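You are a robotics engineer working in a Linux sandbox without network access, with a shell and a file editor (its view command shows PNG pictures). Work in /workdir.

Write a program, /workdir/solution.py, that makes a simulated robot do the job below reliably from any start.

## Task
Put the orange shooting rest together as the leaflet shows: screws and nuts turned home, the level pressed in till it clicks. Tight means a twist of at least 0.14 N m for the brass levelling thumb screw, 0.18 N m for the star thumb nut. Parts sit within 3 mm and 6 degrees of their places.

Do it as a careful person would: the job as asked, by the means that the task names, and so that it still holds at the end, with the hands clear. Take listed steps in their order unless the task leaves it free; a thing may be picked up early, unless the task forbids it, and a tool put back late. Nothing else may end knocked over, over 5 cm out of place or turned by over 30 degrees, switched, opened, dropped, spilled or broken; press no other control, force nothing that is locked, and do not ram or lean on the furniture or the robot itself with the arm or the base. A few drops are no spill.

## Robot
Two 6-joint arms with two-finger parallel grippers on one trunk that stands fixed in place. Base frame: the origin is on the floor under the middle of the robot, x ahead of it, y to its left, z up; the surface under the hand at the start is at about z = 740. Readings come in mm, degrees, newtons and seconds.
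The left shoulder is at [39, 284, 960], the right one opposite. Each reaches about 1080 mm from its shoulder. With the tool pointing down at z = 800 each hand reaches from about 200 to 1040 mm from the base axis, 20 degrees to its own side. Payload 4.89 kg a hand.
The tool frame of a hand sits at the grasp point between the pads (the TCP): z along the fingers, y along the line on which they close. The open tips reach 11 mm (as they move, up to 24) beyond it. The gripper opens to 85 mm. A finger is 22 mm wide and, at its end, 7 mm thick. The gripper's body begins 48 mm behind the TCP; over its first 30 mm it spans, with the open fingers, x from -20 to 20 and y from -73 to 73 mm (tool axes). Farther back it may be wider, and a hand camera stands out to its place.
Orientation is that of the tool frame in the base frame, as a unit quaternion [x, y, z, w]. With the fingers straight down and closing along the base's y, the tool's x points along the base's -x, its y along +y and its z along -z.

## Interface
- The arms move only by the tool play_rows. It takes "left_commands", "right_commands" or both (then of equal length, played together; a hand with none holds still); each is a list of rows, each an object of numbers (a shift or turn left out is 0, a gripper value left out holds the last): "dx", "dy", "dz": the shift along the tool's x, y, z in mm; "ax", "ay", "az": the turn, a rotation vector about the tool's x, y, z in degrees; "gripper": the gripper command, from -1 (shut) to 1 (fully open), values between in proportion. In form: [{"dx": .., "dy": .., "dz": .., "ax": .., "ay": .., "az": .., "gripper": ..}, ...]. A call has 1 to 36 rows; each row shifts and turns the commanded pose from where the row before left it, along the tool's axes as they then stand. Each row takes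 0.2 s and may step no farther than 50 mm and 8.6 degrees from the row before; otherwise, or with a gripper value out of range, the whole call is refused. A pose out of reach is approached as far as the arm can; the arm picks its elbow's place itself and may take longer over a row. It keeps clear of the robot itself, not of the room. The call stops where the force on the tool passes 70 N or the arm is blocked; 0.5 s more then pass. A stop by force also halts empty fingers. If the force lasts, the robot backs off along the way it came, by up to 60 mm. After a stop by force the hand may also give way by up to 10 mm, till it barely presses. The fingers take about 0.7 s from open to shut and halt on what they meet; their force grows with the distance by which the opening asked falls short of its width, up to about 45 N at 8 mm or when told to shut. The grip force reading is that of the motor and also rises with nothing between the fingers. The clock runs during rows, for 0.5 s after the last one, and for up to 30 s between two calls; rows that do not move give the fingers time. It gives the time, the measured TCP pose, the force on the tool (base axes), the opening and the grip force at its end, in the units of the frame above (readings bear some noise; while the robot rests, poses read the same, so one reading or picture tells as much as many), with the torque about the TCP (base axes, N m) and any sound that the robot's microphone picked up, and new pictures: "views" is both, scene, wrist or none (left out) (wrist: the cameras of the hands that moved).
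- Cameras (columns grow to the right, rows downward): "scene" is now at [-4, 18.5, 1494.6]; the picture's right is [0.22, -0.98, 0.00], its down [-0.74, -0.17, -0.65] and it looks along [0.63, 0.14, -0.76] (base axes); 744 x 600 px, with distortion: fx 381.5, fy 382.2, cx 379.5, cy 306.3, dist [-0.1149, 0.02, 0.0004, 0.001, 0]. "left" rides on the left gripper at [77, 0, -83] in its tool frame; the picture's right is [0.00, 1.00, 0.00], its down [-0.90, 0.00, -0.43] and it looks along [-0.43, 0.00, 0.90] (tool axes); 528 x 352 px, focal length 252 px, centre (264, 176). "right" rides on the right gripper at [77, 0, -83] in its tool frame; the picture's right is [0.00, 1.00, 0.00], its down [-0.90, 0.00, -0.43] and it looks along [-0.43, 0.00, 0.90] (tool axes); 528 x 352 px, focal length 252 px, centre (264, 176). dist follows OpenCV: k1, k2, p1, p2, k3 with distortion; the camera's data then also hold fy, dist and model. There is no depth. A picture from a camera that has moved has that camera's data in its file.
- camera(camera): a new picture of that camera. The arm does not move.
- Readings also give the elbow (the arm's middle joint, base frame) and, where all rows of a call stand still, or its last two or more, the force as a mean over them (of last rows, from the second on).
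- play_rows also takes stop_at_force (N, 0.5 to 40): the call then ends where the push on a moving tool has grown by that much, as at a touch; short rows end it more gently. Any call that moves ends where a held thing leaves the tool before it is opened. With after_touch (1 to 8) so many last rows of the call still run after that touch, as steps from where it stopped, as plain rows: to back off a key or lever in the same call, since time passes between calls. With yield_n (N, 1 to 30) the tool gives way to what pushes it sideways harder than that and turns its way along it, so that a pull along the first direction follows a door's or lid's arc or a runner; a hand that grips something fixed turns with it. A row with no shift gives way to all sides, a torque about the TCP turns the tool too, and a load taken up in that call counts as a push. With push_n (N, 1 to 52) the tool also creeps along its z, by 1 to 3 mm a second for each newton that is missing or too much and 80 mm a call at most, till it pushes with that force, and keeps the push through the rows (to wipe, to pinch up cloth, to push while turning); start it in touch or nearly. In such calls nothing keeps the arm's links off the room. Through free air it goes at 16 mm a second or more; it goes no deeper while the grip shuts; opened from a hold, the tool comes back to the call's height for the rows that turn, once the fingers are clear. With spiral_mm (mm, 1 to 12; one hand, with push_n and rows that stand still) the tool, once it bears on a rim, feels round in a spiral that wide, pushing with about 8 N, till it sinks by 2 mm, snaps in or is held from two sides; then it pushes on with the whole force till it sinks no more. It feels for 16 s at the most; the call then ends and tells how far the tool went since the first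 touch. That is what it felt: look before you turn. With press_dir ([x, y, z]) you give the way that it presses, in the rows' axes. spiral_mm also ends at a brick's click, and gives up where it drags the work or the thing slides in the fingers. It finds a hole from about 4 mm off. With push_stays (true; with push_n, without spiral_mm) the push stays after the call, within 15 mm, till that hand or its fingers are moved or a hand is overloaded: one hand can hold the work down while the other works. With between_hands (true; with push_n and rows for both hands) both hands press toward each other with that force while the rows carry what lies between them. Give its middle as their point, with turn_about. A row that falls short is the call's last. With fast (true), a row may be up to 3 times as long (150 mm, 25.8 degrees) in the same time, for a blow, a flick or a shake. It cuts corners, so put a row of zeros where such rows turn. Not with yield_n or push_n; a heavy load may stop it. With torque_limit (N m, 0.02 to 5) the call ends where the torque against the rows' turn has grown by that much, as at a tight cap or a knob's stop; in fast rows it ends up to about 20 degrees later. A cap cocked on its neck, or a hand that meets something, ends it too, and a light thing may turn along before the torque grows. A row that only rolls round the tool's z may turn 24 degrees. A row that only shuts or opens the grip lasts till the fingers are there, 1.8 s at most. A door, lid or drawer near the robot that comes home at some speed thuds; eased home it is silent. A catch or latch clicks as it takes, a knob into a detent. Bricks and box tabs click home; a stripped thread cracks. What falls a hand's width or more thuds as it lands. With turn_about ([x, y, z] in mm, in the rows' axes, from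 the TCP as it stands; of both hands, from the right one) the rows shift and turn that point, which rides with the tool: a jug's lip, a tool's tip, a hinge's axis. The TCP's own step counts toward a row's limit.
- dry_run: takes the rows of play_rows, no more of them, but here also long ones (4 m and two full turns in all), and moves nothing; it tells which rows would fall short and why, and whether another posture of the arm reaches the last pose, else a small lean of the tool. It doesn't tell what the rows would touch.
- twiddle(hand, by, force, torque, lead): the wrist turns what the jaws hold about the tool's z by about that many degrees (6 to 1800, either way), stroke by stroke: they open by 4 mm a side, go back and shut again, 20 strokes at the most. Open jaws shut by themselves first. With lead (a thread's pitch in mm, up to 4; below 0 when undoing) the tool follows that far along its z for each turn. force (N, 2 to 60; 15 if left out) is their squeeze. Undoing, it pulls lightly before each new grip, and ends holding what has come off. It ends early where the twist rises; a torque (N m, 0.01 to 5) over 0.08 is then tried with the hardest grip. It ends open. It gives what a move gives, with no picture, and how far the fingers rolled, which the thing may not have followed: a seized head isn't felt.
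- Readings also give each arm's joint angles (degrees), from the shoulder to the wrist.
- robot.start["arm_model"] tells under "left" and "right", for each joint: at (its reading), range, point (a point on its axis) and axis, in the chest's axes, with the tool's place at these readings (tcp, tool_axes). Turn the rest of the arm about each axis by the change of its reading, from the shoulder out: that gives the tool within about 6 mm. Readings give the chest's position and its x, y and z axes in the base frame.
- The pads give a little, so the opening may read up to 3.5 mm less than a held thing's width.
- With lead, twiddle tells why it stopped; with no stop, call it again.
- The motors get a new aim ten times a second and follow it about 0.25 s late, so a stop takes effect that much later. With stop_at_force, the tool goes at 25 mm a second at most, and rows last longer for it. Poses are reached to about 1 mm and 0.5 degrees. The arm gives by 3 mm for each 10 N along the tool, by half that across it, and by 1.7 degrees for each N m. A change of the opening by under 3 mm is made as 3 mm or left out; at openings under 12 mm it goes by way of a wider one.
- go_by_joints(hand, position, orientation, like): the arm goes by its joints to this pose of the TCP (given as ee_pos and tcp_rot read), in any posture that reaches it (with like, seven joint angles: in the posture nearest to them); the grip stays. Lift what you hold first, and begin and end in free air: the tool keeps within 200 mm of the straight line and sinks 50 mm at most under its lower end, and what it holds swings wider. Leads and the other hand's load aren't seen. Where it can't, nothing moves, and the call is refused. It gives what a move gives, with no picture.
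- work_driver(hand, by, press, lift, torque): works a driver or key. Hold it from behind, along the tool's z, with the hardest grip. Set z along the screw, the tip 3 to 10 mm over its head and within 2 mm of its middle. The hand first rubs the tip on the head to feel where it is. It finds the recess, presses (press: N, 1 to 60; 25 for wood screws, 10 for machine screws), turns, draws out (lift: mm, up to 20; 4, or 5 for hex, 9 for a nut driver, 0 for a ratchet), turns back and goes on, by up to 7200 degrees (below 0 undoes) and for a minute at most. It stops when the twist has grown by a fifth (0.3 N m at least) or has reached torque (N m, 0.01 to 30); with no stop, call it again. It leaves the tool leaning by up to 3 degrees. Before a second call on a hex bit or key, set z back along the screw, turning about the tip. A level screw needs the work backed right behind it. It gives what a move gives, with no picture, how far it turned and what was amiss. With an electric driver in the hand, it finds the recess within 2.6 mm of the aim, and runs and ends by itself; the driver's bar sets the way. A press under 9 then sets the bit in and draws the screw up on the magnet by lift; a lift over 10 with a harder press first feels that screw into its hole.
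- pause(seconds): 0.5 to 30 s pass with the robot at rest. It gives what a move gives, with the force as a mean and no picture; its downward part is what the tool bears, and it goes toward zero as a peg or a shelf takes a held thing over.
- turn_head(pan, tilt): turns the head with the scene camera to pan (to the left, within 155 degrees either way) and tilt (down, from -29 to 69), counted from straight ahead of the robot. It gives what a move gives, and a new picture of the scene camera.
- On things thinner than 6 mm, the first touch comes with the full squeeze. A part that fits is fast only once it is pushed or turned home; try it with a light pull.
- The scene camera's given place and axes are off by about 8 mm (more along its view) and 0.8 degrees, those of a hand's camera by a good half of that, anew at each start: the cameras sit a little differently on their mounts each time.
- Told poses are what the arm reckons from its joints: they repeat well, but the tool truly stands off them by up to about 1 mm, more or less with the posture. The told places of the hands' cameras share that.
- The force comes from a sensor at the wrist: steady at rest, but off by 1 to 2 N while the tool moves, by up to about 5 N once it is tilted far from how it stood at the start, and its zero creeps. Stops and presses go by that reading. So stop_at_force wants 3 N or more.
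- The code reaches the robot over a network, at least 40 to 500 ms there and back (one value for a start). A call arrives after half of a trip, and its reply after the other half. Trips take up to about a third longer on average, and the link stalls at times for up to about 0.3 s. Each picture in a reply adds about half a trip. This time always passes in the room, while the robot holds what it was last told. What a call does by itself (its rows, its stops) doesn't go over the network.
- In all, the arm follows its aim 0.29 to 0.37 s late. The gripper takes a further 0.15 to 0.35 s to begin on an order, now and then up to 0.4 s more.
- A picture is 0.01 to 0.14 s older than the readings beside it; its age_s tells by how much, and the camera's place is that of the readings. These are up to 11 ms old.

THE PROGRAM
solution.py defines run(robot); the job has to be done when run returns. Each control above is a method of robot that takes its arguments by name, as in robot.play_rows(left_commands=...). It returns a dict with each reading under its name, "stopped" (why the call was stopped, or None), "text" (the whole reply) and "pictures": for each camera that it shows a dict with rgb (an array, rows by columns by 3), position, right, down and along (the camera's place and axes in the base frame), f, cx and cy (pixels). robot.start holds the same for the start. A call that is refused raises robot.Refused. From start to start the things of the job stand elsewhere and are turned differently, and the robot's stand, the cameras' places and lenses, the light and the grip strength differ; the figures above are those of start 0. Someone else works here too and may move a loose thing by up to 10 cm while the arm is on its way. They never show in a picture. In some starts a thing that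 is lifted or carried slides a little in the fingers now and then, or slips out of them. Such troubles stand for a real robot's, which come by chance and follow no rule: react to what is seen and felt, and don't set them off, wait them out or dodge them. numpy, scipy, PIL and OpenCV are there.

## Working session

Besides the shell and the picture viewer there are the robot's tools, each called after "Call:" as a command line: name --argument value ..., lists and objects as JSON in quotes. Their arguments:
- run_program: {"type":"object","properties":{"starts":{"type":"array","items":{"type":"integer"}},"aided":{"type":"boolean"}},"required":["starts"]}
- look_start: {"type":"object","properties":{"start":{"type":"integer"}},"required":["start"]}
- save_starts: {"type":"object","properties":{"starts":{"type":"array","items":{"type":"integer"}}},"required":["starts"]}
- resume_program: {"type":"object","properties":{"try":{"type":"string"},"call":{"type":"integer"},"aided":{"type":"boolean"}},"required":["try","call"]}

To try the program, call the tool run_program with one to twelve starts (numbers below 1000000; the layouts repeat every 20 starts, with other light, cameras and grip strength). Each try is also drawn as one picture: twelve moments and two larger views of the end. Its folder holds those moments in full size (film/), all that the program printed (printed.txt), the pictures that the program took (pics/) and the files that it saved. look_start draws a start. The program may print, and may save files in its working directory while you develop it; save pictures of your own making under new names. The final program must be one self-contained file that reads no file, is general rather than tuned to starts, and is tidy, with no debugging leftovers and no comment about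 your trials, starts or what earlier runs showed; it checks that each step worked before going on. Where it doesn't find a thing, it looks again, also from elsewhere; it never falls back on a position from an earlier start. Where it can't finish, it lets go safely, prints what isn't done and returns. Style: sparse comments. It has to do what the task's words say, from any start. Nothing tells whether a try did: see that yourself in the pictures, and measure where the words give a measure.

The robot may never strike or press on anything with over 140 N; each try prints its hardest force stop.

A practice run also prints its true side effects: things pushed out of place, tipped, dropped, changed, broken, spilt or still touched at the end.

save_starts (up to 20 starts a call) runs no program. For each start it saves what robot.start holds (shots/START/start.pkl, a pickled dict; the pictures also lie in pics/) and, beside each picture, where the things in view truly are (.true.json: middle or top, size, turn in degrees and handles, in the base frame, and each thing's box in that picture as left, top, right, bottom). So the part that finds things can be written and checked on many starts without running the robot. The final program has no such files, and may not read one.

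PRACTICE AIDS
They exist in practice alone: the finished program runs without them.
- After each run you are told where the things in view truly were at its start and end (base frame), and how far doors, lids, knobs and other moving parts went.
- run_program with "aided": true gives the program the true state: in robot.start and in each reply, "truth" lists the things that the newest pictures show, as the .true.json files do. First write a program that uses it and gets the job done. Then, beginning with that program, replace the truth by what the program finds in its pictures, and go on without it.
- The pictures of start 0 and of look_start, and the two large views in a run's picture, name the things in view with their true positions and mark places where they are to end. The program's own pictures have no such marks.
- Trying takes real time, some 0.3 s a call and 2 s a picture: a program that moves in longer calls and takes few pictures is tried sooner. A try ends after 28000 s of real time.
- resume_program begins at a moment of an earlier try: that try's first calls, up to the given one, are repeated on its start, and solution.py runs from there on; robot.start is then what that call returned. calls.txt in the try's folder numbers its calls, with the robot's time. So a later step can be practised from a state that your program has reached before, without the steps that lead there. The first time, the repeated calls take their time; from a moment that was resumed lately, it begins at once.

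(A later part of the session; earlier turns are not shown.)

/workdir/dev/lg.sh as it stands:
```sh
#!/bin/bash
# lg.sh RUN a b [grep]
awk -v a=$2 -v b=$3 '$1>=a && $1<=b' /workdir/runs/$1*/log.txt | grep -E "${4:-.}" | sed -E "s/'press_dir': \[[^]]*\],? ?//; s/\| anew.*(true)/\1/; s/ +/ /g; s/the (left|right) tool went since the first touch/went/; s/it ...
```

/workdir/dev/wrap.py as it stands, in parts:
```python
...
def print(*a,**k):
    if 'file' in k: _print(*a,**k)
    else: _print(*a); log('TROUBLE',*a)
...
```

Call:
run_program --starts '[101,103,106,107,110,111,112,113]'

```text
start 101: the program ran to its end; ended at 2537 s after 789 calls; force stops 0; side effects: none; picture: runs/027_start101/film.png
truly, at the start (base frame, mm): brass thrust ring middle [580.0, 235.0, 764.0], turned -90.0 degrees; height wheel middle [590.0, 355.0, 767.0], turned -90.0 degrees; square column middle [726.0, 182.0, 799.0], turned -96.0 degrees; black bag cradle middle [695.0, -313.0, 782.0], turned 116.0 degrees; red tipped stop pin middle [710.0, 365.0, 798.0], turned -90.0 degrees; steel side jaw middle [413.0, -3.0, 760.0], turned 139.0 degrees; white nylon washer middle [545.0, -365.0, 765.0], turned -90.0 degrees; steel side jaw middle [454.0, -258.0, 766.0], turned 16.0 degrees; white nylon washer middle [490.0, -365.0, 765.0], turned -90.0 degrees; leather sand bag middle [656.0, -144.0, 780.0], turned 179.0 degrees; brass levelling thumb screw middle [418.0, 317.0, 751.0], turned -90.0 degrees; brass levelling thumb screw middle [413.0, 377.0, 751.0], turned -100.0 degrees; brass levelling thumb screw middle [447.0, 155.0, 756.0], turned 106.0 degrees; round spirit level middle [406.0, 206.0, 749.0], turned 158.0 degrees; star thumb nut middle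 [455.0, 197.0, 768.0], turned -93.0 degrees; star thumb nut middle [430.0, -135.0, 756.0], turned 169.0 degrees
truly, at the end (base frame, mm): height wheel middle [625.0, 10.0, 819.0], turned -91.0 degrees; square column middle [625.0, 21.0, 823.0], turned -90.0 degrees; black bag cradle middle [652.0, 21.0, 869.0], turned -91.0 degrees; red tipped stop pin middle [701.0, 20.0, 918.0], turned -106.0 degrees; steel side jaw middle [626.0, 86.0, 892.0], turned 89.0 degrees; steel side jaw middle [624.0, -44.0, 892.0], turned -91.0 degrees; leather sand bag middle [624.0, 21.0, 906.0], turned -91.0 degrees; brass levelling thumb screw middle [500.0, 21.0, 777.0], turned -129.0 degrees; brass levelling thumb screw middle [687.0, -88.0, 777.0], turned -101.0 degrees; brass levelling thumb screw middle [688.0, 129.0, 777.0], turned -52.0 degrees; round spirit level middle [550.0, 21.0, 798.0], turned 142.0 degrees; star thumb nut middle [626.0, 89.0, 901.0], turned -96.0 degrees; star thumb nut middle [624.0, -47.0, 901.0], turned 156.0 degrees; patch tin middle [515.0, 640.0, 767.0], turned -90.0 degrees; brass rod guide middle [515.0, 545.0, 767.0], turned -90.0 degrees; red spout cap middle [610.0, 645.0, 772.0], turned -90.0 degrees
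A setback: the washer cannot be put there as it is held.

start 103: the program ran to its end; ended at 2379 s after 695 calls; force stops 0; side effects: none; picture: runs/027_start103/film.png
truly, at the start (base frame, mm): brass thrust ring middle [630.0, 285.0, 764.0], turned -90.0 degrees; height wheel middle [640.0, 405.0, 767.0], turned -90.0 degrees; square column middle [734.0, 242.0, 799.0], turned -17.0 degrees; black bag cradle middle [782.0, -318.0, 781.0], turned -147.0 degrees; red tipped stop pin middle [760.0, 415.0, 798.0], turned -90.0 degrees; steel side jaw middle [589.0, -251.0, 766.0], turned -121.0 degrees; white nylon washer middle [595.0, -315.0, 765.0], turned -90.0 degrees; steel side jaw middle [470.0, -63.0, 761.0], turned 148.0 degrees; white nylon washer middle [540.0, -315.0, 765.0], turned -90.0 degrees; leather sand bag middle [725.0, -110.0, 780.0], turned 0.0 degrees; brass levelling thumb screw middle [544.0, 281.0, 767.0], turned -65.0 degrees; brass levelling thumb screw middle [436.0, 119.0, 751.0], turned -91.0 degrees; brass levelling thumb screw middle [433.0, 415.0, 751.0], turned -99.0 degrees; round spirit level middle [453.0, 186.0, 749.0], turned -51.0 degrees; star thumb nut middle [442.0, 46.0, 756.0], turned -135.0 degrees; star thumb nut middle [496.0, -161.0, 768.0], turned 130.0 degrees
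truly, at the end (base frame, mm): brass thrust ring middle [676.0, 71.0, 810.0], turned -98.0 degrees; height wheel middle [675.0, 60.0, 819.0], turned -92.0 degrees; square column middle [675.0, 71.0, 823.0], turned -2.0 degrees; black bag cradle middle [703.0, 70.0, 869.0], turned -91.0 degrees; red tipped stop pin middle [751.0, 70.0, 918.0], turned -121.0 degrees; steel side jaw middle [675.0, 6.0, 892.0], turned -91.0 degrees; steel side jaw middle [676.0, 136.0, 892.0], turned 90.0 degrees; leather sand bag middle [676.0, 70.0, 906.0], turned 89.0 degrees; brass levelling thumb screw middle [550.0, 71.0, 777.0], turned -72.0 degrees; brass levelling thumb screw middle [738.0, -38.0, 777.0], turned -159.0 degrees; brass levelling thumb screw middle [738.0, 179.0, 777.0], turned -168.0 degrees; round spirit level middle [600.0, 71.0, 798.0], turned -55.0 degrees; star thumb nut middle [676.0, 139.0, 901.0], turned -168.0 degrees; star thumb nut middle [675.0, 3.0, 901.0], turned 84.0 degrees; patch tin middle [565.0, 690.0, 767.0], turned -90.0 degrees; brass rod guide middle [565.0, 595.0, 767.0], turned -90.0 degrees
A setback: the screw slipped out of the fingers.

start 106: the program ran to its end; ended at 2777 s after 971 calls; force stops 0; side effects: none; picture: runs/027_start106/film.png
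truly, at the start (base frame, mm): brass thrust ring middle [580.0, 285.0, 764.0], turned -90.0 degrees; height wheel middle [590.0, 405.0, 767.0], turned -90.0 degrees; square column middle [656.0, 259.0, 799.0], turned -114.0 degrees; black bag cradle middle [738.0, -268.0, 781.0], turned -54.0 degrees; red tipped stop pin middle [710.0, 415.0, 798.0], turned -90.0 degrees; steel side jaw middle [430.0, -168.0, 762.0], turned -156.0 degrees; white nylon washer middle [545.0, -315.0, 765.0], turned -90.0 degrees; steel side jaw middle [385.0, -331.0, 754.0], turned 160.0 degrees; white nylon washer middle [490.0, -315.0, 765.0], turned -90.0 degrees; leather sand bag middle [675.0, -110.0, 780.0], turned 0.0 degrees; brass levelling thumb screw middle [528.0, 408.0, 766.0], turned 3.0 degrees; brass levelling thumb screw middle [415.0, 219.0, 751.0], turned 180.0 degrees; brass levelling thumb screw middle [512.0, 283.0, 767.0], turned -56.0 degrees; round spirit level middle [420.0, 389.0, 749.0], turned -179.0 degrees; star thumb nut middle [511.0, -112.0, 768.0], turned -152.0 degrees; star thumb nut middle [387.0, -278.0, 754.0], turned 63.0 degrees
truly, at the end (base frame, mm): height wheel middle [624.0, 60.0, 819.0], turned -91.0 degrees; square column middle [624.0, 71.0, 823.0], turned -92.0 degrees; black bag cradle middle [652.0, 71.0, 869.0], turned -91.0 degrees; red tipped stop pin middle [700.0, 70.0, 918.0], turned -123.0 degrees; steel side jaw middle [626.0, 137.0, 892.0], turned 89.0 degrees; steel side jaw middle [623.0, 6.0, 892.0], turned -92.0 degrees; leather sand bag middle [624.0, 72.0, 906.0], turned 89.0 degrees; brass levelling thumb screw middle [500.0, 71.0, 777.0], turned 170.0 degrees; brass levelling thumb screw middle [687.0,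 179.0, 777.0], turned 133.0 degrees; brass levelling thumb screw middle [687.0, -37.0, 777.0], turned -146.0 degrees; round spirit level middle [550.0, 71.0, 798.0], turned 166.0 degrees; star thumb nut middle [626.0, 139.0, 901.0], turned -168.0 degrees; star thumb nut middle [624.0, 3.0, 901.0], turned 157.0 degrees; patch tin middle [515.0, 690.0, 767.0], turned -90.0 degrees; brass rod guide middle [515.0, 595.0, 767.0], turned -90.0 degrees; red spout cap middle [610.0, 695.0, 772.0], turned -90.0 degrees
A setback: the washer cannot be put there as it is held.
Could not set a part down, because the washer did not go in.
Could not set a part down, because the washer cannot be put there as it is held.
A setback: the washer cannot be put there as it is held.
Could not set a part down, because the washer did not go in.
Could not set a part down, because the washer cannot be put there as it is held.
A setback: the fingers met something on the way to the nut.
A setback: the fingers met something on the way to the nut.

start 107: the program ran to its end; ended at 2207 s after 686 calls; force stops 0; side effects: none; picture: runs/027_start107/film.png
truly, at the start (base frame, mm): brass thrust ring middle [730.0, 235.0, 764.0], turned -90.0 degrees; height wheel middle [740.0, 355.0, 767.0], turned -90.0 degrees; square column middle [830.0, 182.0, 799.0], turned 1.0 degrees; black bag cradle middle [824.0, -305.0, 775.0], turned -129.0 degrees; red tipped stop pin middle [860.0, 365.0, 798.0], turned -90.0 degrees; steel side jaw middle [656.0, -155.0, 766.0], turned 106.0 degrees; white nylon washer middle [695.0, -365.0, 765.0], turned -90.0 degrees; steel side jaw middle [581.0, -250.0, 762.0], turned 64.0 degrees; white nylon washer middle [640.0, -365.0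, 765.0], turned -90.0 degrees; leather sand bag middle [793.0, -158.0, 780.0], turned -3.0 degrees; brass levelling thumb screw middle [560.0, 355.0, 751.0], turned 27.0 degrees; brass levelling thumb screw middle [539.0, 416.0, 751.0], turned -47.0 degrees; brass levelling thumb screw middle [595.0, -53.0, 767.0], turned -161.0 degrees; round spirit level middle [538.0, -25.0, 749.0], turned -35.0 degrees; star thumb nut middle [541.0, 92.0, 756.0], turned 142.0 degrees; star thumb nut middle [538.0, 168.0, 756.0], turned 21.0 degrees
truly, at the end (base frame, mm): height wheel middle [776.0, 10.0, 819.0], turned -90.0 degrees; square column middle [775.0, 21.0, 823.0], turned -1.0 degrees; black bag cradle middle [803.0, 21.0, 869.0], turned -91.0 degrees; red tipped stop pin middle [851.0, 20.0, 918.0], turned -94.0 degrees; steel side jaw middle [777.0, 86.0, 892.0], turned 89.0 degrees; steel side jaw middle [774.0, -43.0, 892.0], turned -91.0 degrees; leather sand bag middle [775.0, 21.0, 906.0], turned 89.0 degrees; brass levelling thumb screw middle [650.0, 21.0, 777.0], turned -101.0 degrees; brass levelling thumb screw middle [837.0, 129.0, 776.0], turned -106.0 degrees; brass levelling thumb screw middle [838.0, -87.0, 777.0], turned -145.0 degrees; round spirit level middle [700.0, 21.0, 798.0], turned -21.0 degrees; star thumb nut middle [774.0, -47.0, 901.0], turned 84.0 degrees; star thumb nut middle [777.0, 89.0, 901.0], turned -22.0 degrees; patch tin middle [665.0, 640.0, 767.0], turned -90.0 degrees; brass rod guide middle [665.0, 545.0, 767.0], turned -90.0 degrees
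A setback: the washer cannot be put there as it is held.

start 110: the program ran to its end; ended at 2306 s after 759 calls; force stops 0; side effects: none; picture: runs/027_start110/film.png
truly, at the start (base frame, mm): brass thrust ring middle [580.0, 235.0, 764.0], turned -90.0 degrees; height wheel middle [590.0, 355.0, 767.0], turned -90.0 degrees; square column middle [711.0, 200.0, 799.0], turned 21.0 degrees; black bag cradle middle [672.0, -390.0, 786.0], turned -99.0 degrees; red tipped stop pin middle [710.0, 365.0, 798.0], turned -90.0 degrees; steel side jaw middle [429.0, -113.0, 762.0], turned 161.0 degrees; white nylon washer middle [545.0, -365.0, 765.0], turned -90.0 degrees; steel side jaw middle [431.0, -343.0, 763.0], turned 122.0 degrees; white nylon washer middle [490.0, -365.0, 765.0], turned -90.0 degrees; leather sand bag middle [675.0, -160.0, 780.0], turned 0.0 degrees; brass levelling thumb screw middle [403.0, 204.0, 751.0], turned -109.0 degrees; brass levelling thumb screw middle [512.0, 270.0, 767.0], turned 76.0 degrees; brass levelling thumb screw middle [388.0, 122.0, 751.0], turned 109.0 degrees; round spirit level middle [429.0, 382.0, 749.0], turned 98.0 degrees; star thumb nut middle [530.0, -159.0, 768.0], turned 101.0 degrees; star thumb nut middle [426.0, -233.0, 756.0], turned -146.0 degrees
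truly, at the end (base frame, mm): brass thrust ring middle [625.0, 20.0, 810.0], turned -91.0 degrees; height wheel middle [625.0, 10.0, 819.0], turned -91.0 degrees; square column middle [625.0, 21.0, 823.0], turned -1.0 degrees; black bag cradle middle [652.0, 20.0, 869.0], turned -91.0 degrees; red tipped stop pin middle [701.0, 19.0, 918.0], turned -120.0 degrees; steel side jaw middle [626.0, 86.0, 892.0], turned 90.0 degrees; steel side jaw middle [624.0, -45.0, 892.0], turned -91.0 degrees; leather sand bag middle [626.0, 20.0, 906.0], turned 89.0 degrees; brass levelling thumb screw middle [687.0, -88.0, 777.0], turned -134.0 degrees; brass levelling thumb screw middle [500.0, 21.0, 777.0], turned -44.0 degrees; brass levelling thumb screw middle [688.0, 128.0, 777.0], turned 173.0 degrees; round spirit level middle [550.0, 21.0, 798.0], turned 72.0 degrees; star thumb nut middle [626.0, 88.0, 901.0], turned 120.0 degrees; star thumb nut middle [624.0, -48.0, 901.0], turned -131.0 degrees; patch tin middle [515.0, 640.0, 767.0], turned -90.0 degrees; brass rod guide middle [515.0, 545.0, 767.0], turned -90.0 degrees
A setback: the screw slipped out of the fingers.
A setback: the ring is stuck.
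A setback: the wheel slipped out of the fingers.

start 111: the program ran to its end; ended at 2636 s after 815 calls; force stops 0; side effects: none; picture: runs/027_start111/film.png
truly, at the start (base frame, mm): brass thrust ring middle [680.0, 285.0, 764.0], turned -90.0 degrees; height wheel middle [690.0, 405.0, 767.0], turned -90.0 degrees; square column middle [774.0, 244.0, 799.0], turned -23.0 degrees; black bag cradle middle [819.0, -283.0, 781.0], turned 129.0 degrees; red tipped stop pin middle [810.0, 415.0, 798.0], turned -90.0 degrees; steel side jaw middle [517.0, -128.0, 754.0], turned -159.0 degrees; white nylon washer middle [645.0, -315.0, 765.0], turned -90.0 degrees; steel side jaw middle [620.0, -188.0, 766.0], turned -131.0 degrees; white nylon washer middle [590.0, -315.0, 765.0], turned -90.0 degrees; leather sand bag middle [775.0, -110.0, 780.0], turned 0.0 degrees; brass levelling thumb screw middle [493.0, 435.0, 751.0], turned 55.0 degrees; brass levelling thumb screw middle [515.0, 246.0, 751.0], turned 110.0 degrees; brass levelling thumb screw middle [476.0, 68.0, 755.0], turned -18.0 degrees; round spirit level middle [552.0, 399.0, 761.0], turned 121.0 degrees; star thumb nut middle [607.0, 291.0, 768.0], turned -41.0 degrees; star thumb nut middle [534.0, -196.0, 756.0], turned -21.0 degrees
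truly, at the end (base frame, mm): height wheel middle [724.0, 60.0, 819.0], turned -90.0 degrees; square column middle [724.0, 71.0, 823.0], turned -1.0 degrees; black bag cradle middle [752.0, 71.0, 869.0], turned -90.0 degrees; red tipped stop pin middle [800.0, 71.0, 918.0], turned -121.0 degrees; steel side jaw middle [724.0, 6.0, 892.0], turned -90.0 degrees; steel side jaw middle [725.0, 136.0, 892.0], turned 90.0 degrees; leather sand bag middle [724.0, 70.0, 906.0], turned 89.0 degrees; brass levelling thumb screw middle [600.0, 71.0, 777.0], turned -71.0 degrees; brass levelling thumb screw middle [787.0, -38.0, 777.0], turned -160.0 degrees; brass levelling thumb screw middle [787.0, 179.0, 777.0], turned -23.0 degrees; round spirit level middle [650.0, 71.0, 798.0], turned 106.0 degrees; star thumb nut middle [724.0, 139.0, 901.0], turned -18.0 degrees; star thumb nut middle [724.0, 3.0, 901.0], turned -57.0 degrees; patch tin middle [615.0, 690.0, 767.0], turned -90.0 degrees; brass rod guide middle [615.0, 595.0, 767.0], turned -90.0 degrees; red spout cap middle [710.0, 695.0, 772.0], turned -90.0 degrees
A setback: the washer cannot be put there as it is held.

start 112: the program ran to its end; ended at 3315 s after 1086 calls; force stops 0; side effects: none; picture: runs/027_start112/film.png
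truly, at the start (base frame, mm): brass thrust ring middle [680.0, 235.0, 764.0], turned -90.0 degrees; height wheel middle [690.0, 355.0, 767.0], turned -90.0 degrees; square column middle [814.0, 189.0, 799.0], turned 39.0 degrees; black bag cradle middle [809.0, -362.0, 783.0], turned 175.0 degrees; red tipped stop pin middle [810.0, 365.0, 798.0], turned -90.0 degrees; steel side jaw middle [479.0, 5.0, 754.0], turned -104.0 degrees; white nylon washer middle [645.0, -365.0, 765.0], turned -90.0 degrees; steel side jaw middle [482.0, -203.0, 754.0], turned 136.0 degrees; white nylon washer middle [590.0, -365.0, 765.0], turned -90.0 degrees; leather sand bag middle [708.0, -201.0, 780.0], turned -166.0 degrees; brass levelling thumb screw middle [499.0, 178.0, 755.0], turned 20.0 degrees; brass levelling thumb screw middle [475.0, 140.0, 751.0], turned -105.0 degrees; brass levelling thumb screw middle [530.0, 123.0, 754.0], turned -166.0 degrees; round spirit level middle [628.0, 180.0, 761.0], turned -94.0 degrees; star thumb nut middle [610.0, 304.0, 768.0], turned -69.0 degrees; star thumb nut middle [512.0, 251.0, 756.0], turned 111.0 degrees
truly, at the end (base frame, mm): brass thrust ring middle [726.0, 19.0, 810.0], turned -105.0 degrees; height wheel middle [726.0, 9.0, 819.0], turned -91.0 degrees; square column middle [725.0, 20.0, 823.0], turned 90.0 degrees; black bag cradle middle [753.0, 20.0, 869.0], turned -90.0 degrees; red tipped stop pin middle [802.0, 19.0, 918.0], turned -106.0 degrees; steel side jaw middle [727.0, 85.0, 892.0], turned 89.0 degrees; steel side jaw middle [726.0, -45.0, 892.0], turned -91.0 degrees; leather sand bag middle [727.0, 19.0, 906.0], turned -90.0 degrees; brass levelling thumb screw middle [789.0, 128.0, 777.0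], turned -25.0 degrees; brass levelling thumb screw middle [788.0, -89.0, 777.0], turned 140.0 degrees; brass levelling thumb screw middle [601.0, 20.0, 777.0], turned -129.0 degrees; round spirit level middle [651.0, 20.0, 798.0], turned -107.0 degrees; star thumb nut middle [726.0, -48.0, 901.0], turned 95.0 degrees; star thumb nut middle [726.0, 88.0, 901.0], turned 47.0 degrees; patch tin middle [615.0, 640.0, 767.0], turned -90.0 degrees; brass rod guide middle [615.0, 545.0, 767.0], turned -90.0 degrees
A setback: the cradle slipped out of the fingers.
A setback: the cradle did not go in.

start 113: the program ran to its end; ended at 2257 s after 624 calls; force stops 0; side effects: none; picture: runs/027_start113/film.png
truly, at the start (base frame, mm): brass thrust ring middle [680.0, 335.0, 764.0], turned -90.0 degrees; height wheel middle [690.0, 455.0, 767.0], turned -90.0 degrees; square column middle [811.0, 289.0, 799.0], turned -104.0 degrees; black bag cradle middle [778.0, -221.0, 784.0], turned 120.0 degrees; red tipped stop pin middle [810.0, 465.0, 798.0], turned -90.0 degrees; steel side jaw middle [520.0, 37.0, 760.0], turned -11.0 degrees; white nylon washer middle [645.0, -265.0, 765.0], turned -90.0 degrees; steel side jaw middle [600.0, -150.0, 766.0], turned 84.0 degrees; white nylon washer middle [590.0, -265.0, 765.0], turned -90.0 degrees; leather sand bag middle [775.0, -60.0, 780.0], turned 0.0 degrees; brass levelling thumb screw middle [509.0, 461.0, 751.0], turned -101.0 degrees; brass levelling thumb screw middle [511.0, 531.0, 751.0], turned 43.0 degrees; brass levelling thumb screw middle [485.0, 216.0, 755.0], turned 161.0 degrees; round spirit level middle [491.0, 334.0, 749.0], turned -19.0 degrees; star thumb nut middle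 [537.0, 305.0, 756.0], turned -84.0 degrees; star thumb nut middle [548.0, 108.0, 768.0], turned -170.0 degrees
truly, at the end (base frame, mm): height wheel middle [724.0, 109.0, 819.0], turned -91.0 degrees; square column middle [723.0, 120.0, 823.0], turned -92.0 degrees; black bag cradle middle [751.0, 119.0, 869.0], turned -92.0 degrees; red tipped stop pin middle [800.0, 118.0, 918.0], turned -122.0 degrees; steel side jaw middle [726.0, 185.0, 892.0], turned 89.0 degrees; steel side jaw middle [722.0, 55.0, 892.0], turned -92.0 degrees; leather sand bag middle [725.0, 120.0, 906.0], turned -92.0 degrees; brass levelling thumb screw middle [786.0, 12.0, 777.0], turned -146.0 degrees; brass levelling thumb screw middle [598.0, 120.0, 777.0], turned -54.0 degrees; brass levelling thumb screw middle [786.0, 228.0, 777.0], turned -174.0 degrees; round spirit level middle [648.0, 120.0, 798.0], turned -31.0 degrees; star thumb nut middle [721.0, 52.0, 901.0], turned -132.0 degrees; star thumb nut middle [726.0, 188.0, 901.0], turned -168.0 degrees; patch tin middle [615.0, 740.0, 767.0], turned -90.0 degrees; brass rod guide middle [615.0, 645.0, 767.0], turned -90.0 degrees; yellow spout cap middle [710.0, 665.0, 772.0], turned -90.0 degrees
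```

```bash
cd /workdir; for s in 101 106 107 111; do echo == $s; W=170 dev/lg.sh 027*start$s 0 9999 '(still|SLID.|SEATED|MOVE) washer|TROUBLE.*washer'; done
```

```text
== 101
522 1593 MOVE washer right w 20 lean 0 tilt 0>1 from [ -79.6 -384.9 12.6] tilt 0 yaw 0 to [ -0. 69.1 129.4] tilt 1 yaw -90 
536 1624 still washer q 0.14 [-0.5 0.3 -0.4] [-0. -0.2 0. ] 
547 1652 SEATED washer [ -0.7 69.6 130.7] tilt 0 yaw 0 misfit 0.6 0.6 [-0.4 -0.4 -0.1] 
553 1666 MOVE washer right w 20 lean 0 tilt 1>1 from [-134.4 -385. 12.5] tilt 1 yaw 0 to [ 0.9 -66.8 129.9] tilt 1 yaw 91 
569 1702 still washer q 0.05 [-0.5 -0. -0.3] [ 0. -0.3 -0. ] 
569 1702 SLID? washer q 0.57 [-0.4 0.4 -2.4] [-0. 2.5 -0. ] 
569 1702 TROUBLE A setback: the washer cannot be put there as it is held.
621 1814 MOVE washer right w 20 lean 0 tilt 1>1 from [ -79.9 -385.5 11.9] tilt 1 yaw 0 to [ 0.8 -66.2 130.1] tilt 1 yaw 91 
633 1844 still washer q 0.52 [-1.1 0.3 -0.8] [-0. -0.2 0. ] 
644 1863 SEATED washer [ 1.1 -66.7 130.2] tilt 0 yaw 0 misfit 0.1 0.4 [ 0.1 -0.1 -0. ] 
== 106
429 1335 MOVE washer right w 20 lean 0 tilt 1>0 from [ -80. -385. 12.2] tilt 1 yaw -0 to [ -2.6 68.8 129.3] tilt 0 yaw -88 
445 1365 still washer q 0.10 [-0.6 0.1 -0.4] [ 0. -0.3 -0. ] 
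456 1393 SEATED washer [ -2.8 69.4 130.4] tilt 1 yaw -0 misfit 0.4 1.0 [-0.2 -0.3 -0.1] 
462 1406 MOVE washer right w 20 lean 0 tilt 2>1 from [-134.8 -385. 11.9] tilt 2 yaw -0 to [ 1.7 -66.8 129.5] tilt 1 yaw 92 
477 1435 still washer q -0.02 [-0.4 -0.3 -0.3] [ 0. -0.1 0. ] 
477 1435 SLID? washer q 0.45 [-0.4 0.6 -2.6] [0. 3.9 0. ] 
477 1435 TROUBLE A setback: the washer cannot be put there as it is held.
485 1458 TROUBLE Could not set a part down, because the washer did not go in.
485 1458 TROUBLE Could not set a part down, because the washer cannot be put there as it is held.
529 1539 MOVE washer right w 20 lean 0 tilt 1>1 from [ -80.4 -385. 11.7] tilt 1 yaw -0 to [ 2.2 -66.5 129.5] tilt 1 yaw 92 
545 1574 still washer q -0.03 [-0.5 0.1 -0.3] [0. 0.1 0. ] 
545 1574 SLID? washer q 0.52 [-0.3 0.2 -3.7] [ 0.2 2.9 -0. ] 
545 1574 TROUBLE A setback: the washer cannot be put there as it is held.
553 1597 TROUBLE Could not set a part down, because the washer did not go in.
553 1597 TROUBLE Could not set a part down, because the washer cannot be put there as it is held.
597 1678 MOVE washer right w 20 lean 0 tilt 0>1 from [ -79.7 -384.2 11.8] tilt 0 yaw -0 to [ 2.1 -66.6 129.5] tilt 1 yaw 92 
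610 1704 still washer q 0.49 [-0.3 1.1 -0.2] [ 0. 0. -0.] 
621 1725 SEATED washer [ 1. -67.8 129.9] tilt 0 yaw -0 misfit 1.2 0.7 [-1.1 0. 0.3] 
== 107
418 1309 MOVE washer right w 20 lean 15 tilt 16>14 from [ -80.2 -385.1 12.3] tilt 2 yaw 0 to [ -1.7 68.9 129.6] tilt 1 yaw -89 
432 1336 still washer q 0.02 [-0.1 0.3 -0.1] [-0. -0.2 0. ] 
444 1364 SEATED washer [ -1.6 69.6 130.2] tilt 0 yaw 0 misfit 1.0 0.9 [-0.9 0.5 -0.3] 
450 1377 MOVE washer right w 20 lean 0 tilt 2>1 from [-135.3 -385.1 12.6] tilt 2 yaw 0 to [ 0.9 -67.3 130. ] tilt 1 yaw 91 
461 1402 still washer q 0.18 [-0.6 0.3 -0.5] [-0.1 -0.5 0. ] 
461 1402 SLID? washer q 0.56 [-0.3 0.8 -2. ] [0. 4.2 0. ] 
461 1402 TROUBLE A setback: the washer cannot be put there as it is held.
510 1487 MOVE washer right w 20 lean 0 tilt 0>1 from [-135.5 -385.8 12.9] tilt 0 yaw 0 to [ -0.7 -66.4 130. ] tilt 1 yaw 91 
524 1514 still washer q 0.59 [-0.3 0.9 -0.2] [0.1 0.2 0. ] 
533 1532 SEATED washer [ 1.5 -67.1 130.8] tilt 0 yaw 0 misfit 0.4 0.0 [ 0.4 -0.1 0. ] 
== 111
462 1498 MOVE washer right w 20 lean 0 tilt 2>0 from [-134.5 -384.9 11.9] tilt 2 yaw 0 to [ 0.2 68.9 129.7] tilt 0 yaw -90 
475 1528 still washer q -0.02 [-0.5 -0. -0.4] [-0. -0.1 0. ] 
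475 1528 SLID? washer q 0.43 [-0.7 -0.1 -2.5] [-0.2 -1.4 0. ] 
475 1528 TROUBLE A setback: the washer cannot be put there as it is held.
610 1819 MOVE washer right w 20 lean 0 tilt 0>0 from [-134.7 -384.6 11.8] tilt 0 yaw 0 to [ -0.1 68.5 129.7] tilt 0 yaw -90 
626 1852 still washer q 0.45 [ 0.3 -0. 0.3] [-0.1 0.1 0. ] 
638 1886 SEATED washer [ 1.6 68.9 130.8] tilt 1 yaw 0 misfit 0.8 0.5 [0.3 0.7 0.1] 
644 1901 MOVE washer right w 20 lean 0 tilt 2>1 from [ -79.4 -384.9 11.9] tilt 2 yaw 0 to [ -0.7 -66.8 129.6] tilt 1 yaw 89 
659 1932 still washer q 0.53 [ 0. -0.4 0. ] [-0.1 0.3 -0. ] 
668 1953 SEATED washer [ -1.1 -67.4 129.8] tilt 0 yaw 0 misfit 0.9 0.5 [-0.8 0.3 0.3] 
```

```bash
cd /workdir && python - <<'E'
import glob,cv2,numpy as np
fs=[]
for r in ('026_start114','027_start101','027_start106','027_start107','027_start111'):
    L=sorted(glob.glob('/workdir/runs/%s/dbg/*washer.jpg'%r))
    for i,f in enumerate(L):
        if 'slid' in f: fs+=[L[i-1],f]
ims=[cv2.imread(f) for f in fs[:16]]
for im,f in zip(ims,fs): cv2.putText(im,f.split('/')[-3],(3,290),0,.5,(0,255,255),1)
while len(ims)%4: ims.append(ims[0]*0)
cv2.imwrite('/workdir/pics/a.png',np.vstack([np.hstack(ims[i:i+4]) for i in range(0,len(ims),4)])); print(len(fs))
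E
```

```text
12
```

View /workdir/pics/a.png

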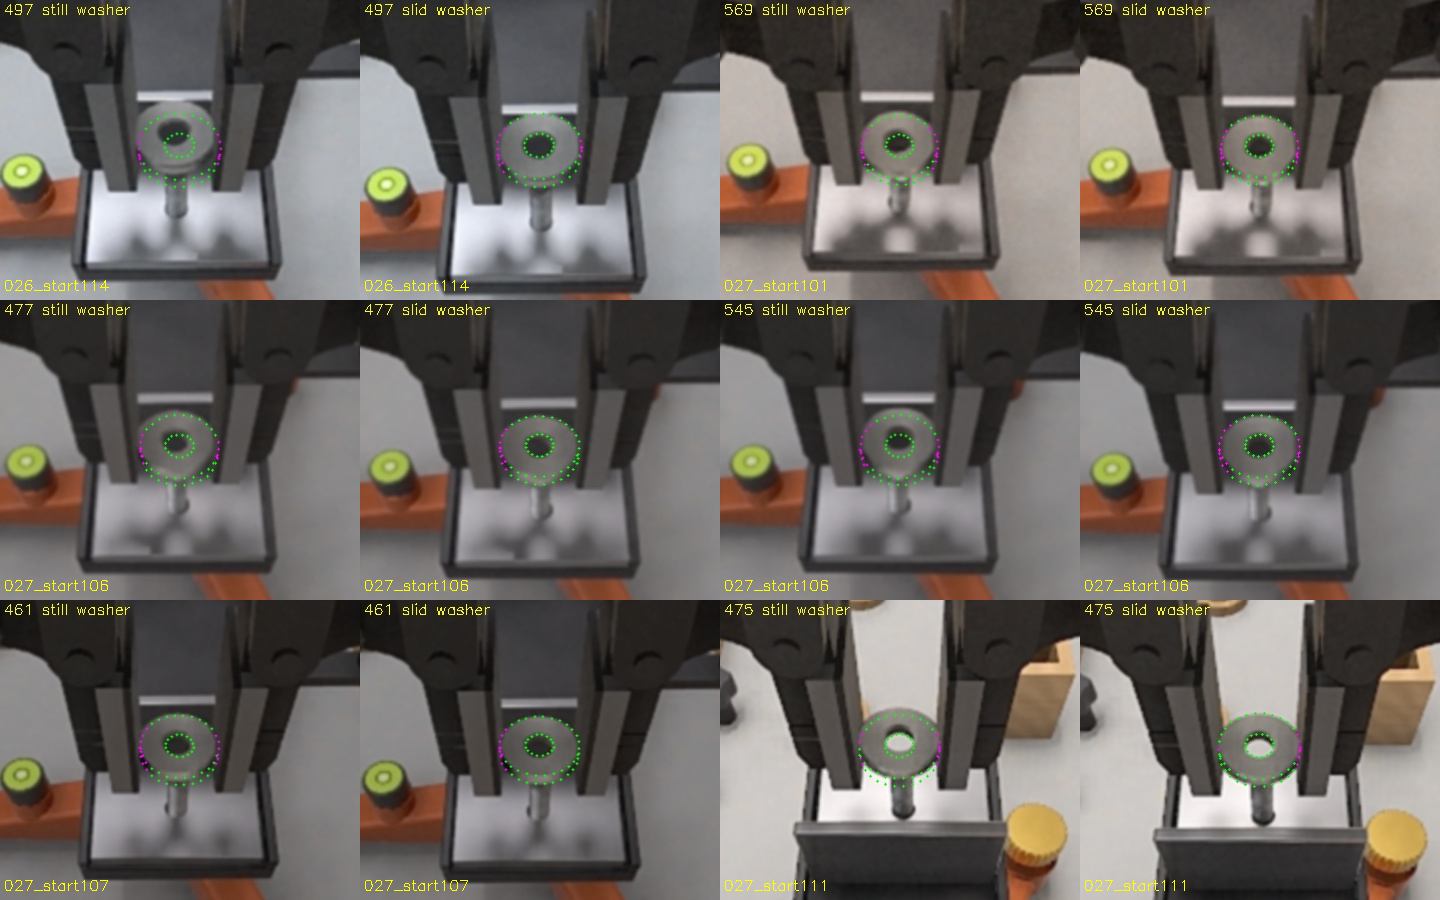

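```bash
cd /workdir && cat dev/r6.py; grep -h -E "(still|SLID.) washer.*true" runs/02[0245]*/log.txt | cut -c1-120 | head -50
```

```text
from r5 import *
import off,lib
exec(open('/tmp/old_hold.py').read(),lib.__dict__); Old=lib.Old
NAME=dict(screw='levelling',level='spirit',ring='thrust ring',wheel='height wheel',column='column',cradle='cradle',jaw='jaw',washer='washer',nut='thumb nut',bag='bag',pin='stop pin')
got={}
def tr(what,*a): got['s'],got['f']=a[2],a[3]
lib.trace=tr
tot=0
for d in sorted(sum((glob.glob('/workdir/runs/%s'%p) for p in sys.argv[1:]),[])):
    run=d.split('/')[-1]
    for l in open(d+'/log.txt'):
        w=l.split()
        if len(w)<4 or w[2]!='still': continue
        n,name=int(w[0]),w[3]
        if run.startswith('024') and n>1000: break
        try: J,arm,v,part=held_case(run,n,name)
        except Exception as e: print(run,n,'skip',repr(e)[:40]); continue
        H=arm.hold.copy(); E=arm.pose@H; out=[]; tot+=1
        for f in (Old.check_hold,Job.check_hold):
            arm.hold=H.copy(); s=f(J,arm,v); out.append((s,part.pose,got['s'][2],got['f'][2]))
        if out[0][0] or out[1][0] or out[1][2]<0.15:
            k=part.kind; t=[t for t in allcalls(run)[n][3].get('truth') or [] if NAME[name] in t['name']]
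            def c(T): return apply(T,(k.shape.corners.min(0)+k.shape.corners.max(0))/2)
            t=min(t,key=lambda t:norm(c(E)-t['centre'])) if t else None
            def show(o): return '%s q%.2f d%s r%.0f'%('SLID' if o[0] else 'still',o[3] if o[0] else o[2],((c(o[1])-c(E))@arm.pose[:3,:3]).round(1),k.misfit(o[1],E)[1])
            print(run,n,name,'q%.2f'%out[1][2],'| old',show(out[0]),'| new',show(out[1]),'| true',(((t['centre']-c(E))@arm.pose[:3,:3]).round(1),t['tilt']) if t else '',flush=True)
    allcalls.cache_clear()
print(tot)
466 1619 still washer q 0.18 [ 0.5 -0.   0.4] [0.  0.4 0. ] true d[0.5 0.9 1.1] tilt 4/1 yaw -1
441 1468 still washer q 0.18 [ 0.6 -0.7  0.5] [ 0.1  0.1 -0. ] true d[-0.3  0.5  0.5] tilt 2/1 yaw 15
441 1468 SLID? washer q 0.25 [ 0.6 -0.9  0.5] [ 0.4  1.4 -0. ] true d[0.  0.5 0.5] tilt 2/2 yaw 15
471 1542 still washer q 0.62 [ 0.2 -1.   0.1] [ 0.  -0.1 -0. ] true d[0.8 0.7 0.5] tilt 1/1 yaw 15
418 1335 still washer q 0.01 [ 0. -0.  0.] [ 0.  -0.4 -0. ] true d[ 0.8 -1.2 -0.5] tilt 3/1 yaw 1
418 1335 SLID? washer q 0.18 [0.1 0.3 0.4] [ 0.3 16.8 -0.1] true d[ 0.5 -1.2 -0.8] tilt 3/17 yaw 1
452 1424 still washer q 0.60 [-0.6  0.7 -0.4] [0.  0.3 0. ] true d[-1.  -0.7  0.5] tilt 4/1 yaw 0
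452 1424 SLID? washer q 0.74 [-0.7  0.7 -0.7] [-0.6  3.9  0.1] true d[-0.9 -0.7  0.8] tilt 4/3 yaw 0
453 1406 still washer q -0.06 [-0.2  0.1 -0.1] [-0.   0.2  0. ] true d[ 0.9 -1.4  0.1] tilt 3/0 yaw 1
453 1406 SLID? washer q 0.29 [-0.4  1.2 -0.9] [-0.2  4.   0.1] true d[-0.2 -1.4  0.9] tilt 3/4 yaw 1
480 1456 still washer q 0.56 [-0.8  0.4 -0.6] [0.1 0.1 0. ] true d[-0.4 -1.1  0.6] tilt 3/0 yaw 18
438 1414 still washer q -0.15 [-0.3  0.2 -0.2] [ 0.   0.1 -0. ] true d[0.  0.1 2.4] tilt 4/1 yaw 0
438 1414 SLID? washer q 0.31 [0.6 0.6 2.5] [-0.1  3.8  0. ] true d[-0.3 -0.1 -0.5] tilt 4/5 yaw 0
441 1417 still washer q 0.34 [-0.5 -0.1 -0.4] [-0.   0.2  0. ] true d[ 0.4  0.8 -0.4] tilt 1/1 yaw -1
472 1500 still washer q 0.65 [0.2 0.5 0.2] [-0.   0.5  0. ] true d[-0.  -0.6  0.2] tilt 3/0 yaw 0
472 1500 SLID? washer q 0.70 [-0.   0.5  0.6] [-0.4  2.   0. ] true d[-0.  -0.3 -0.2] tilt 3/2 yaw 0
432 1415 still washer q 0.30 [ 1.  -0.7  0.7] [-0.1  0.3  0. ] true d[ 1.1  0.7 -0.3] tilt 4/2 yaw 39
462 1488 still washer q 0.72 [ 0.4 -0.9  0.3] [-0.1  0.6 -0. ] true d[0.6 0.9 0. ] tilt 2/0 yaw 15
462 1488 SLID? washer q 0.77 [-0.  -0.8  1. ] [-0.2  2.   0. ] true d[ 0.6  1.3 -0.7] tilt 2/2 yaw 15
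486 1530 still washer q 0.31 [ 0.6 -0.4  0.4] [-0.   0.2  0. ] true d[0.2 1.  0.2] tilt 2/1 yaw 17
486 1530 SLID? washer q 0.42 [ 0.6 -0.7  0.6] [ 0.   2.7 -0. ] true d[0.5 1.  0.1] tilt 2/3 yaw 17
519 1618 still washer q 0.64 [ 0.6 -0.7  0.4] [-0.   0.2  0. ] true d[0.4 0.7 0.3] tilt 0/1 yaw 20
1084 2766 still washer q 0.42 [0.2 0.4 0.2] [0.  0.5 0. ] true d[-0.4 -0.6  1.5] tilt 1/1 yaw 16
1138 2889 still washer q 0.13 [-0.7 -0.  -0.5] [-0.  -0.2 -0. ] true d[-1.1 -0.7  1.1] tilt 179/0 yaw 37
1138 2889 SLID? washer q 0.29 [-0.7  0.1 -1.7] [-0.1  2.7 -0. ] true d[-0.9 -0.7  2.2] tilt 179/3 yaw 37
1071 3069 still washer q 0.35 [ 0.1 -0.3  0.1] [0.  0.5 0. ] true d[ 0.4 -0.9  1.1] tilt 1/1 yaw -4
1071 3069 SLID? washer q 0.40 [ 0.1 -0.4  0.1] [ 0.2  3.4 -0. ] true d[ 0.3 -1.   1.1] tilt 1/3 yaw -4
1096 3122 still washer q 0.43 [ 1.  -0.1  0.7] [ 0.1  0.1 -0. ] true d[ 0.9  0.2 -0.5] tilt 2/0 yaw 116
1160 3266 still washer q 0.24 [-0.5  0.1 -0.3] [-0.  -0.3  0. ] true d[ 0.2 -0.3 -0.2] tilt 179/0 yaw 43
1120 2858 still washer q 0.46 [-0.2  0.1 -0.1] [ 0.   0.1 -0. ] true d[-0.7 -0.4  1.3] tilt 178/1 yaw -68
1041 2613 still washer q 0.17 [-0.  1. -0.] [-0. -0.  0.] true d[-1.  -0.9  0.6] tilt 2/1 yaw -135
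1041 2613 SLID? washer q 0.60 [-0.   2.3 -0.2] [0.1 1.9 0. ] true d[ 0.3 -1.   0.7] tilt 2/2 yaw -135
792 2287 still washer q 0.57 [0. 1. 0.] [0.  0.3 0. ] true d[ 1.4 -1.5 -0. ] tilt 2/0 yaw -136
823 2363 still washer q 0.61 [0.2 0.1 0.2] [ 0. -0. -0.] true d[ 1.   0.7 -0.4] tilt 1/1 yaw -1
805 2023 still washer q 0.35 [-0.2 -0.7 -0.1] [-0.   0.6  0. ] true d[-0.   0.2  2. ] tilt 3/0 yaw -180
805 2023 SLID? washer q 0.59 [-0.2 -1.3  0.1] [ 0.3  4.2 -0. ] true d[-0.6  0.1  1.8] tilt 3/4 yaw -180
1109 3216 still washer q 0.55 [0.9 0.7 0.6] [-0.  -0.1 -0. ] true d[-0.1  0.2 -0.1] tilt 1/1 yaw -166
1211 3485 still washer q 0.52 [-0.2  1.  -0.2] [0. 0. 0.] true d[ 0.3 -0.1 -0.2] tilt 90/90 yaw -147
1211 3485 SLID? washer q 0.61 [-0.1  1.  -0.1] [ 0.  21.6  0. ] true d[ 0.2 -0.1 -0.4] tilt 90/68 yaw -147
1234 3543 still washer q 0.22 [0.6 0.2 0.5] [ 0.1  0.4 -0.1] true d[-1.1  0.1 -1.7] tilt 180/0 yaw -173
1234 3543 SLID? washer q 0.41 [-0.2  0.  -0.3] [ 0.2 10.5 -0.1] true d[-0.9 -0.2 -0.6] tilt 180/10 yaw -173
1291 3680 still washer q 0.43 [-0.4 -0.5 -0.3] [ 0.1 -0.   0. ] true d[-0.8  0.5  0.5] tilt 177/0 yaw -82
687 2014 still washer q 0.23 [-0.6 -0.1 -0.5] [-0.   0.1 -0. ] true d[-0.8  0.1  0.9] tilt 2/1 yaw 0
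687 2014 SLID? washer q 0.40 [-0.7  0.1 -1. ] [-0.   4.4 -0. ] true d[-1.   0.2  1.3] tilt 2/5 yaw 0
798 2273 still washer q -0.18 [0.1 0.1 0.1] [ 0.   0.1 -0. ] true d[ 1.4 -4.9  1.3] tilt 1/1 yaw 58
798 2273 SLID? washer q 0.06 [-0.  -0.1 -0.9] [-0.1 16.5  0. ] true d[ 1.6 -4.7  2.3] tilt 1/16 yaw 58
1423 3737 still washer q 0.18 [0.4 0.  0.3] [0.  0.4 0. ] true d[-1.1  0.1  1. ] tilt 178/0 yaw 8
1423 3737 SLID? washer q 0.33 [-0.1  0.1  1.5] [-0.2  4.9 -0. ] true d[-1.  -0.4 -0.2] tilt 178/5 yaw 8
```

```bash
cd /workdir && for a in "026*start114 497 508" "027*start101 569 580" "027*start106 477 492" "027*start106 545 560" "027*start107 461 472" "027*start111 475 490"; do set -- $a; echo "== $1"; W=210 dev/lg.sh "$1" $2 $3 'height|play|SLID' | head -9; done; W=150 dev/lg.sh 027*start106 462 477; W=170 dev/lg.sh 027*start111 490 612 'TROUBLE|missing|study|drag'
```

```text
== 026*start114
497 1699 SLID? washer q 0.60 [-0.6 1. -4. ] [ 0.7 2.1 -0.1] 
501 1714 . play r 23 {'stop_at_force': 4.0} [ 638.3 -365.5 787.1] F [ 0. -0.3 0.3] gap 19.4 STOP8 touch
501 1714 height 5.8 0.0 5
502 1716 . play r 6 {'push_n': 8, } [ 638.1 -365.4 781. ] F [-0.1 2.4 9.4] gap 19.4 
502 1716 height -0.3
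== 027*start101
569 1702 SLID? washer q 0.57 [-0.4 0.4 -2.4] [-0. 2.5 -0. ] 
575 1718 . play r 23 {'stop_at_force': 4.0} [ 544.1 -363.8 785.8] F [-0.3 0.5 -0.1] gap 18.7 STOP11 touch
575 1718 height 2.9 0.0 5
576 1721 . play r 6 {'push_n': 8, } [ 544.3 -363.9 785.7] F [-1.7 0.5 7.7] gap 18.7 
576 1721 height 2.8
577 1726 . play r 2 {'push_n': 8, 'spiral_mm': 4} [ 543.2 -365.4 785.2] F [-0.7 1.2 0.7] gap 18.5 went: [-1.1, -1.2, -0.4] | STOP2 sank
577 1726 height 2.4
== 027*start106
477 1435 SLID? washer q 0.45 [-0.4 0.6 -2.6] [0. 3.9 0. ] 
482 1449 . play r 23 {'stop_at_force': 4.0} [ 542.8 -314.9 785.8] F [-0.7 1.4 -0.2] gap 20.1 STOP10 touch
482 1449 height 2.7 0.0 5
483 1451 . play r 6 {'push_n': 8, } [ 543.1 -314.9 785.7] F [-2. 0.9 7.4] gap 20.1 
483 1451 height 2.6
484 1457 . play r 2 {'push_n': 8, 'spiral_mm': 4} [ 542.5 -315.5 785.7] F [-0.3 1.8 -0.7] gap 20.1 went: [-0.6, -0.6, 0.1] | STOP2 sank
484 1457 height 2.6
486 1460 . play r 36 {'stop_at_force': 4.0} [ 542.1 -315.2 785.5] F [-0.7 1.1 0.5] gap 20.1 STOP7 touch
== 027*start106
545 1574 SLID? washer q 0.52 [-0.3 0.2 -3.7] [ 0.2 2.9 -0. ] 
550 1589 . play r 23 {'stop_at_force': 4.0} [ 542.2 -313.7 785.8] F [-0.9 2.2 -0.1] gap 19.4 STOP9 touch
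550 1589 height 3.9 0.0 5
551 1591 . play r 6 {'push_n': 8, } [ 542.3 -313.9 785.4] F [-2.8 4. 9.5] gap 18.6 
551 1591 height 3.5
552 1596 . play r 2 {'push_n': 8, 'spiral_mm': 4} [ 542.4 -312.3 785.3] F [-0.9 0.4 -0.6] gap 18.6 went: [0.1, 1.8, -0.1] | STOP2 sank
552 1596 height 3.4
554 1599 . play r 36 {'stop_at_force': 4.0} [ 542.5 -312.2 785.3] F [-0.5 1.4 -0.2] gap 18.6 STOP7 touch
== 027*start107
461 1402 SLID? washer q 0.56 [-0.3 0.8 -2. ] [0. 4.2 0. ] 
467 1418 . play r 23 {'stop_at_force': 4.0} [ 637.6 -365.4 780.4] F [0.1 0.7 0.3] gap 19.6 STOP15 touch
467 1418 height -2.4 0.0 5
== 027*start111
475 1528 SLID? washer q 0.43 [-0.7 -0.1 -2.5] [-0.2 -1.4 0. ] 
481 1546 . play r 23 {'stop_at_force': 4.0} [ 590. -314.2 781.7] F [-0.4 -0.6 -0.5] gap 19.9 STOP14 touch
481 1546 height -1.1 0.0 5
462 1406 study washer kept 229 0.72 [-134.8 -385. 11.9] tilt 2 yaw -0 | anew 236 0.73 [-134.7 -385. 11.9] tilt 5 yaw -53 
462 1406 MOVE washer right w 20 lean 0 tilt 2>1 from [-134.8 -385. 11.9] tilt 2 yaw -0 to [ 1.7 -66.8 129.5] tilt 1 yaw 92 
465 1412 reach washer q 0.79 [ 0.2 -0.2 0.1] 
474 1426 . play r 1 [ 488.8 -314.5 785.6] F [-0.5 1.4 0. ] gap 20.1 
477 1435 still washer q -0.02 [-0.4 -0.3 -0.3] [ 0. -0.1 0. ] 
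477 1435 SLID? washer q 0.45 [-0.4 0.6 -2.6] [0. 3.9 0. ] 
477 1435 TROUBLE A setback: the washer cannot be put there as it is held.
520 1620 missing nut
524 1634 study nut kept -95 -0.21 [-13.7 -15.5 144.1] tilt 73 yaw 163 | anew 10 0.02 [ 7.2 11.9 157.7] tilt 72 yaw 1 
528 1644 study nut kept -102 -0.20 [-14. -14.6 146.6] tilt 74 yaw 163 | anew 33 0.36 [ 29.5 -30.2 92. ] tilt 20 yaw -109 
530 1647 study nut kept -178 -0.24 [-13.5 -13.9 146.4] tilt 74 yaw 161 | anew 46 0.28 [ 33.3 -31.5 95.2] tilt 32 yaw -107 
535 1665 study nut kept -92 -0.20 [-16.5 35. 144.8] tilt 70 yaw 178 | anew 0 0.00 [-1.8 32.5 85.7] tilt 14 yaw 135 
539 1672 study nut kept -241 -0.44 [ 23. -54.1 149.5] tilt 96 yaw 128 | anew -8 -0.03 [ -3.1 -34.4 107.2] tilt 29 yaw -141 
549 1691 study nut kept -144 -0.39 [31.7 66.1 97.3] tilt 90 yaw 75 | anew 12 0.18 [-12.6 43.7 100. ] tilt 64 yaw -155 
551 1696 study nut kept -233 -0.46 [30.6 65.6 96.4] tilt 90 yaw 79 | anew -13 -0.14 [-2.7 44.6 88.8] tilt 33 yaw 170 
555 1703 study nut kept 3 0.02 [ -8.7 -0.8 108.8] tilt 168 yaw 147 | anew 31 0.13 [-20.9 3.5 116.9] tilt 171 yaw 107 
557 1706 study nut kept 8 0.03 [ -9.7 -0.4 107.7] tilt 168 yaw 148 | anew 30 0.13 [-4.6 10.9 66.8] tilt 21 yaw -71 
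561 1717 study nut kept -20 -0.08 [25. 32.3 1.6] tilt 72 yaw 130 | anew 24 0.14 [ 7.8 27.6 -1.3] tilt 87 yaw 169 
563 1720 study nut kept -32 -0.08 [24.8 32.3 1.8] tilt 72 yaw 130 | anew 29 0.09 [35.2 7.1 4.6] tilt 85 yaw 2 
596 1785 study nut kept -55 -0.12 [-14.8 -31.5 147.4] tilt 70 yaw 166 | anew 14 0.07 [ 17. -10.9 131.9] tilt 95 yaw -13 
600 1791 study nut kept -118 -0.21 [ 19.5 -57.1 153.5] tilt 97 yaw 125 | anew 2 0.01 [ 6.6 -45. 122.2] tilt 100 yaw -146 
605 1806 study nut kept 408 0.67 [-118.1 221.6 0.5] tilt 2 yaw 13 | anew 406 0.67 [-118.3 221.7 0.5] tilt 2 yaw -59 
610 1819 study washer kept 226 0.70 [-134.7 -384.6 11.8] tilt 0 yaw 0 | anew 230 0.71 [-134.6 -384.7 11.8] tilt 3 yaw -57 
```

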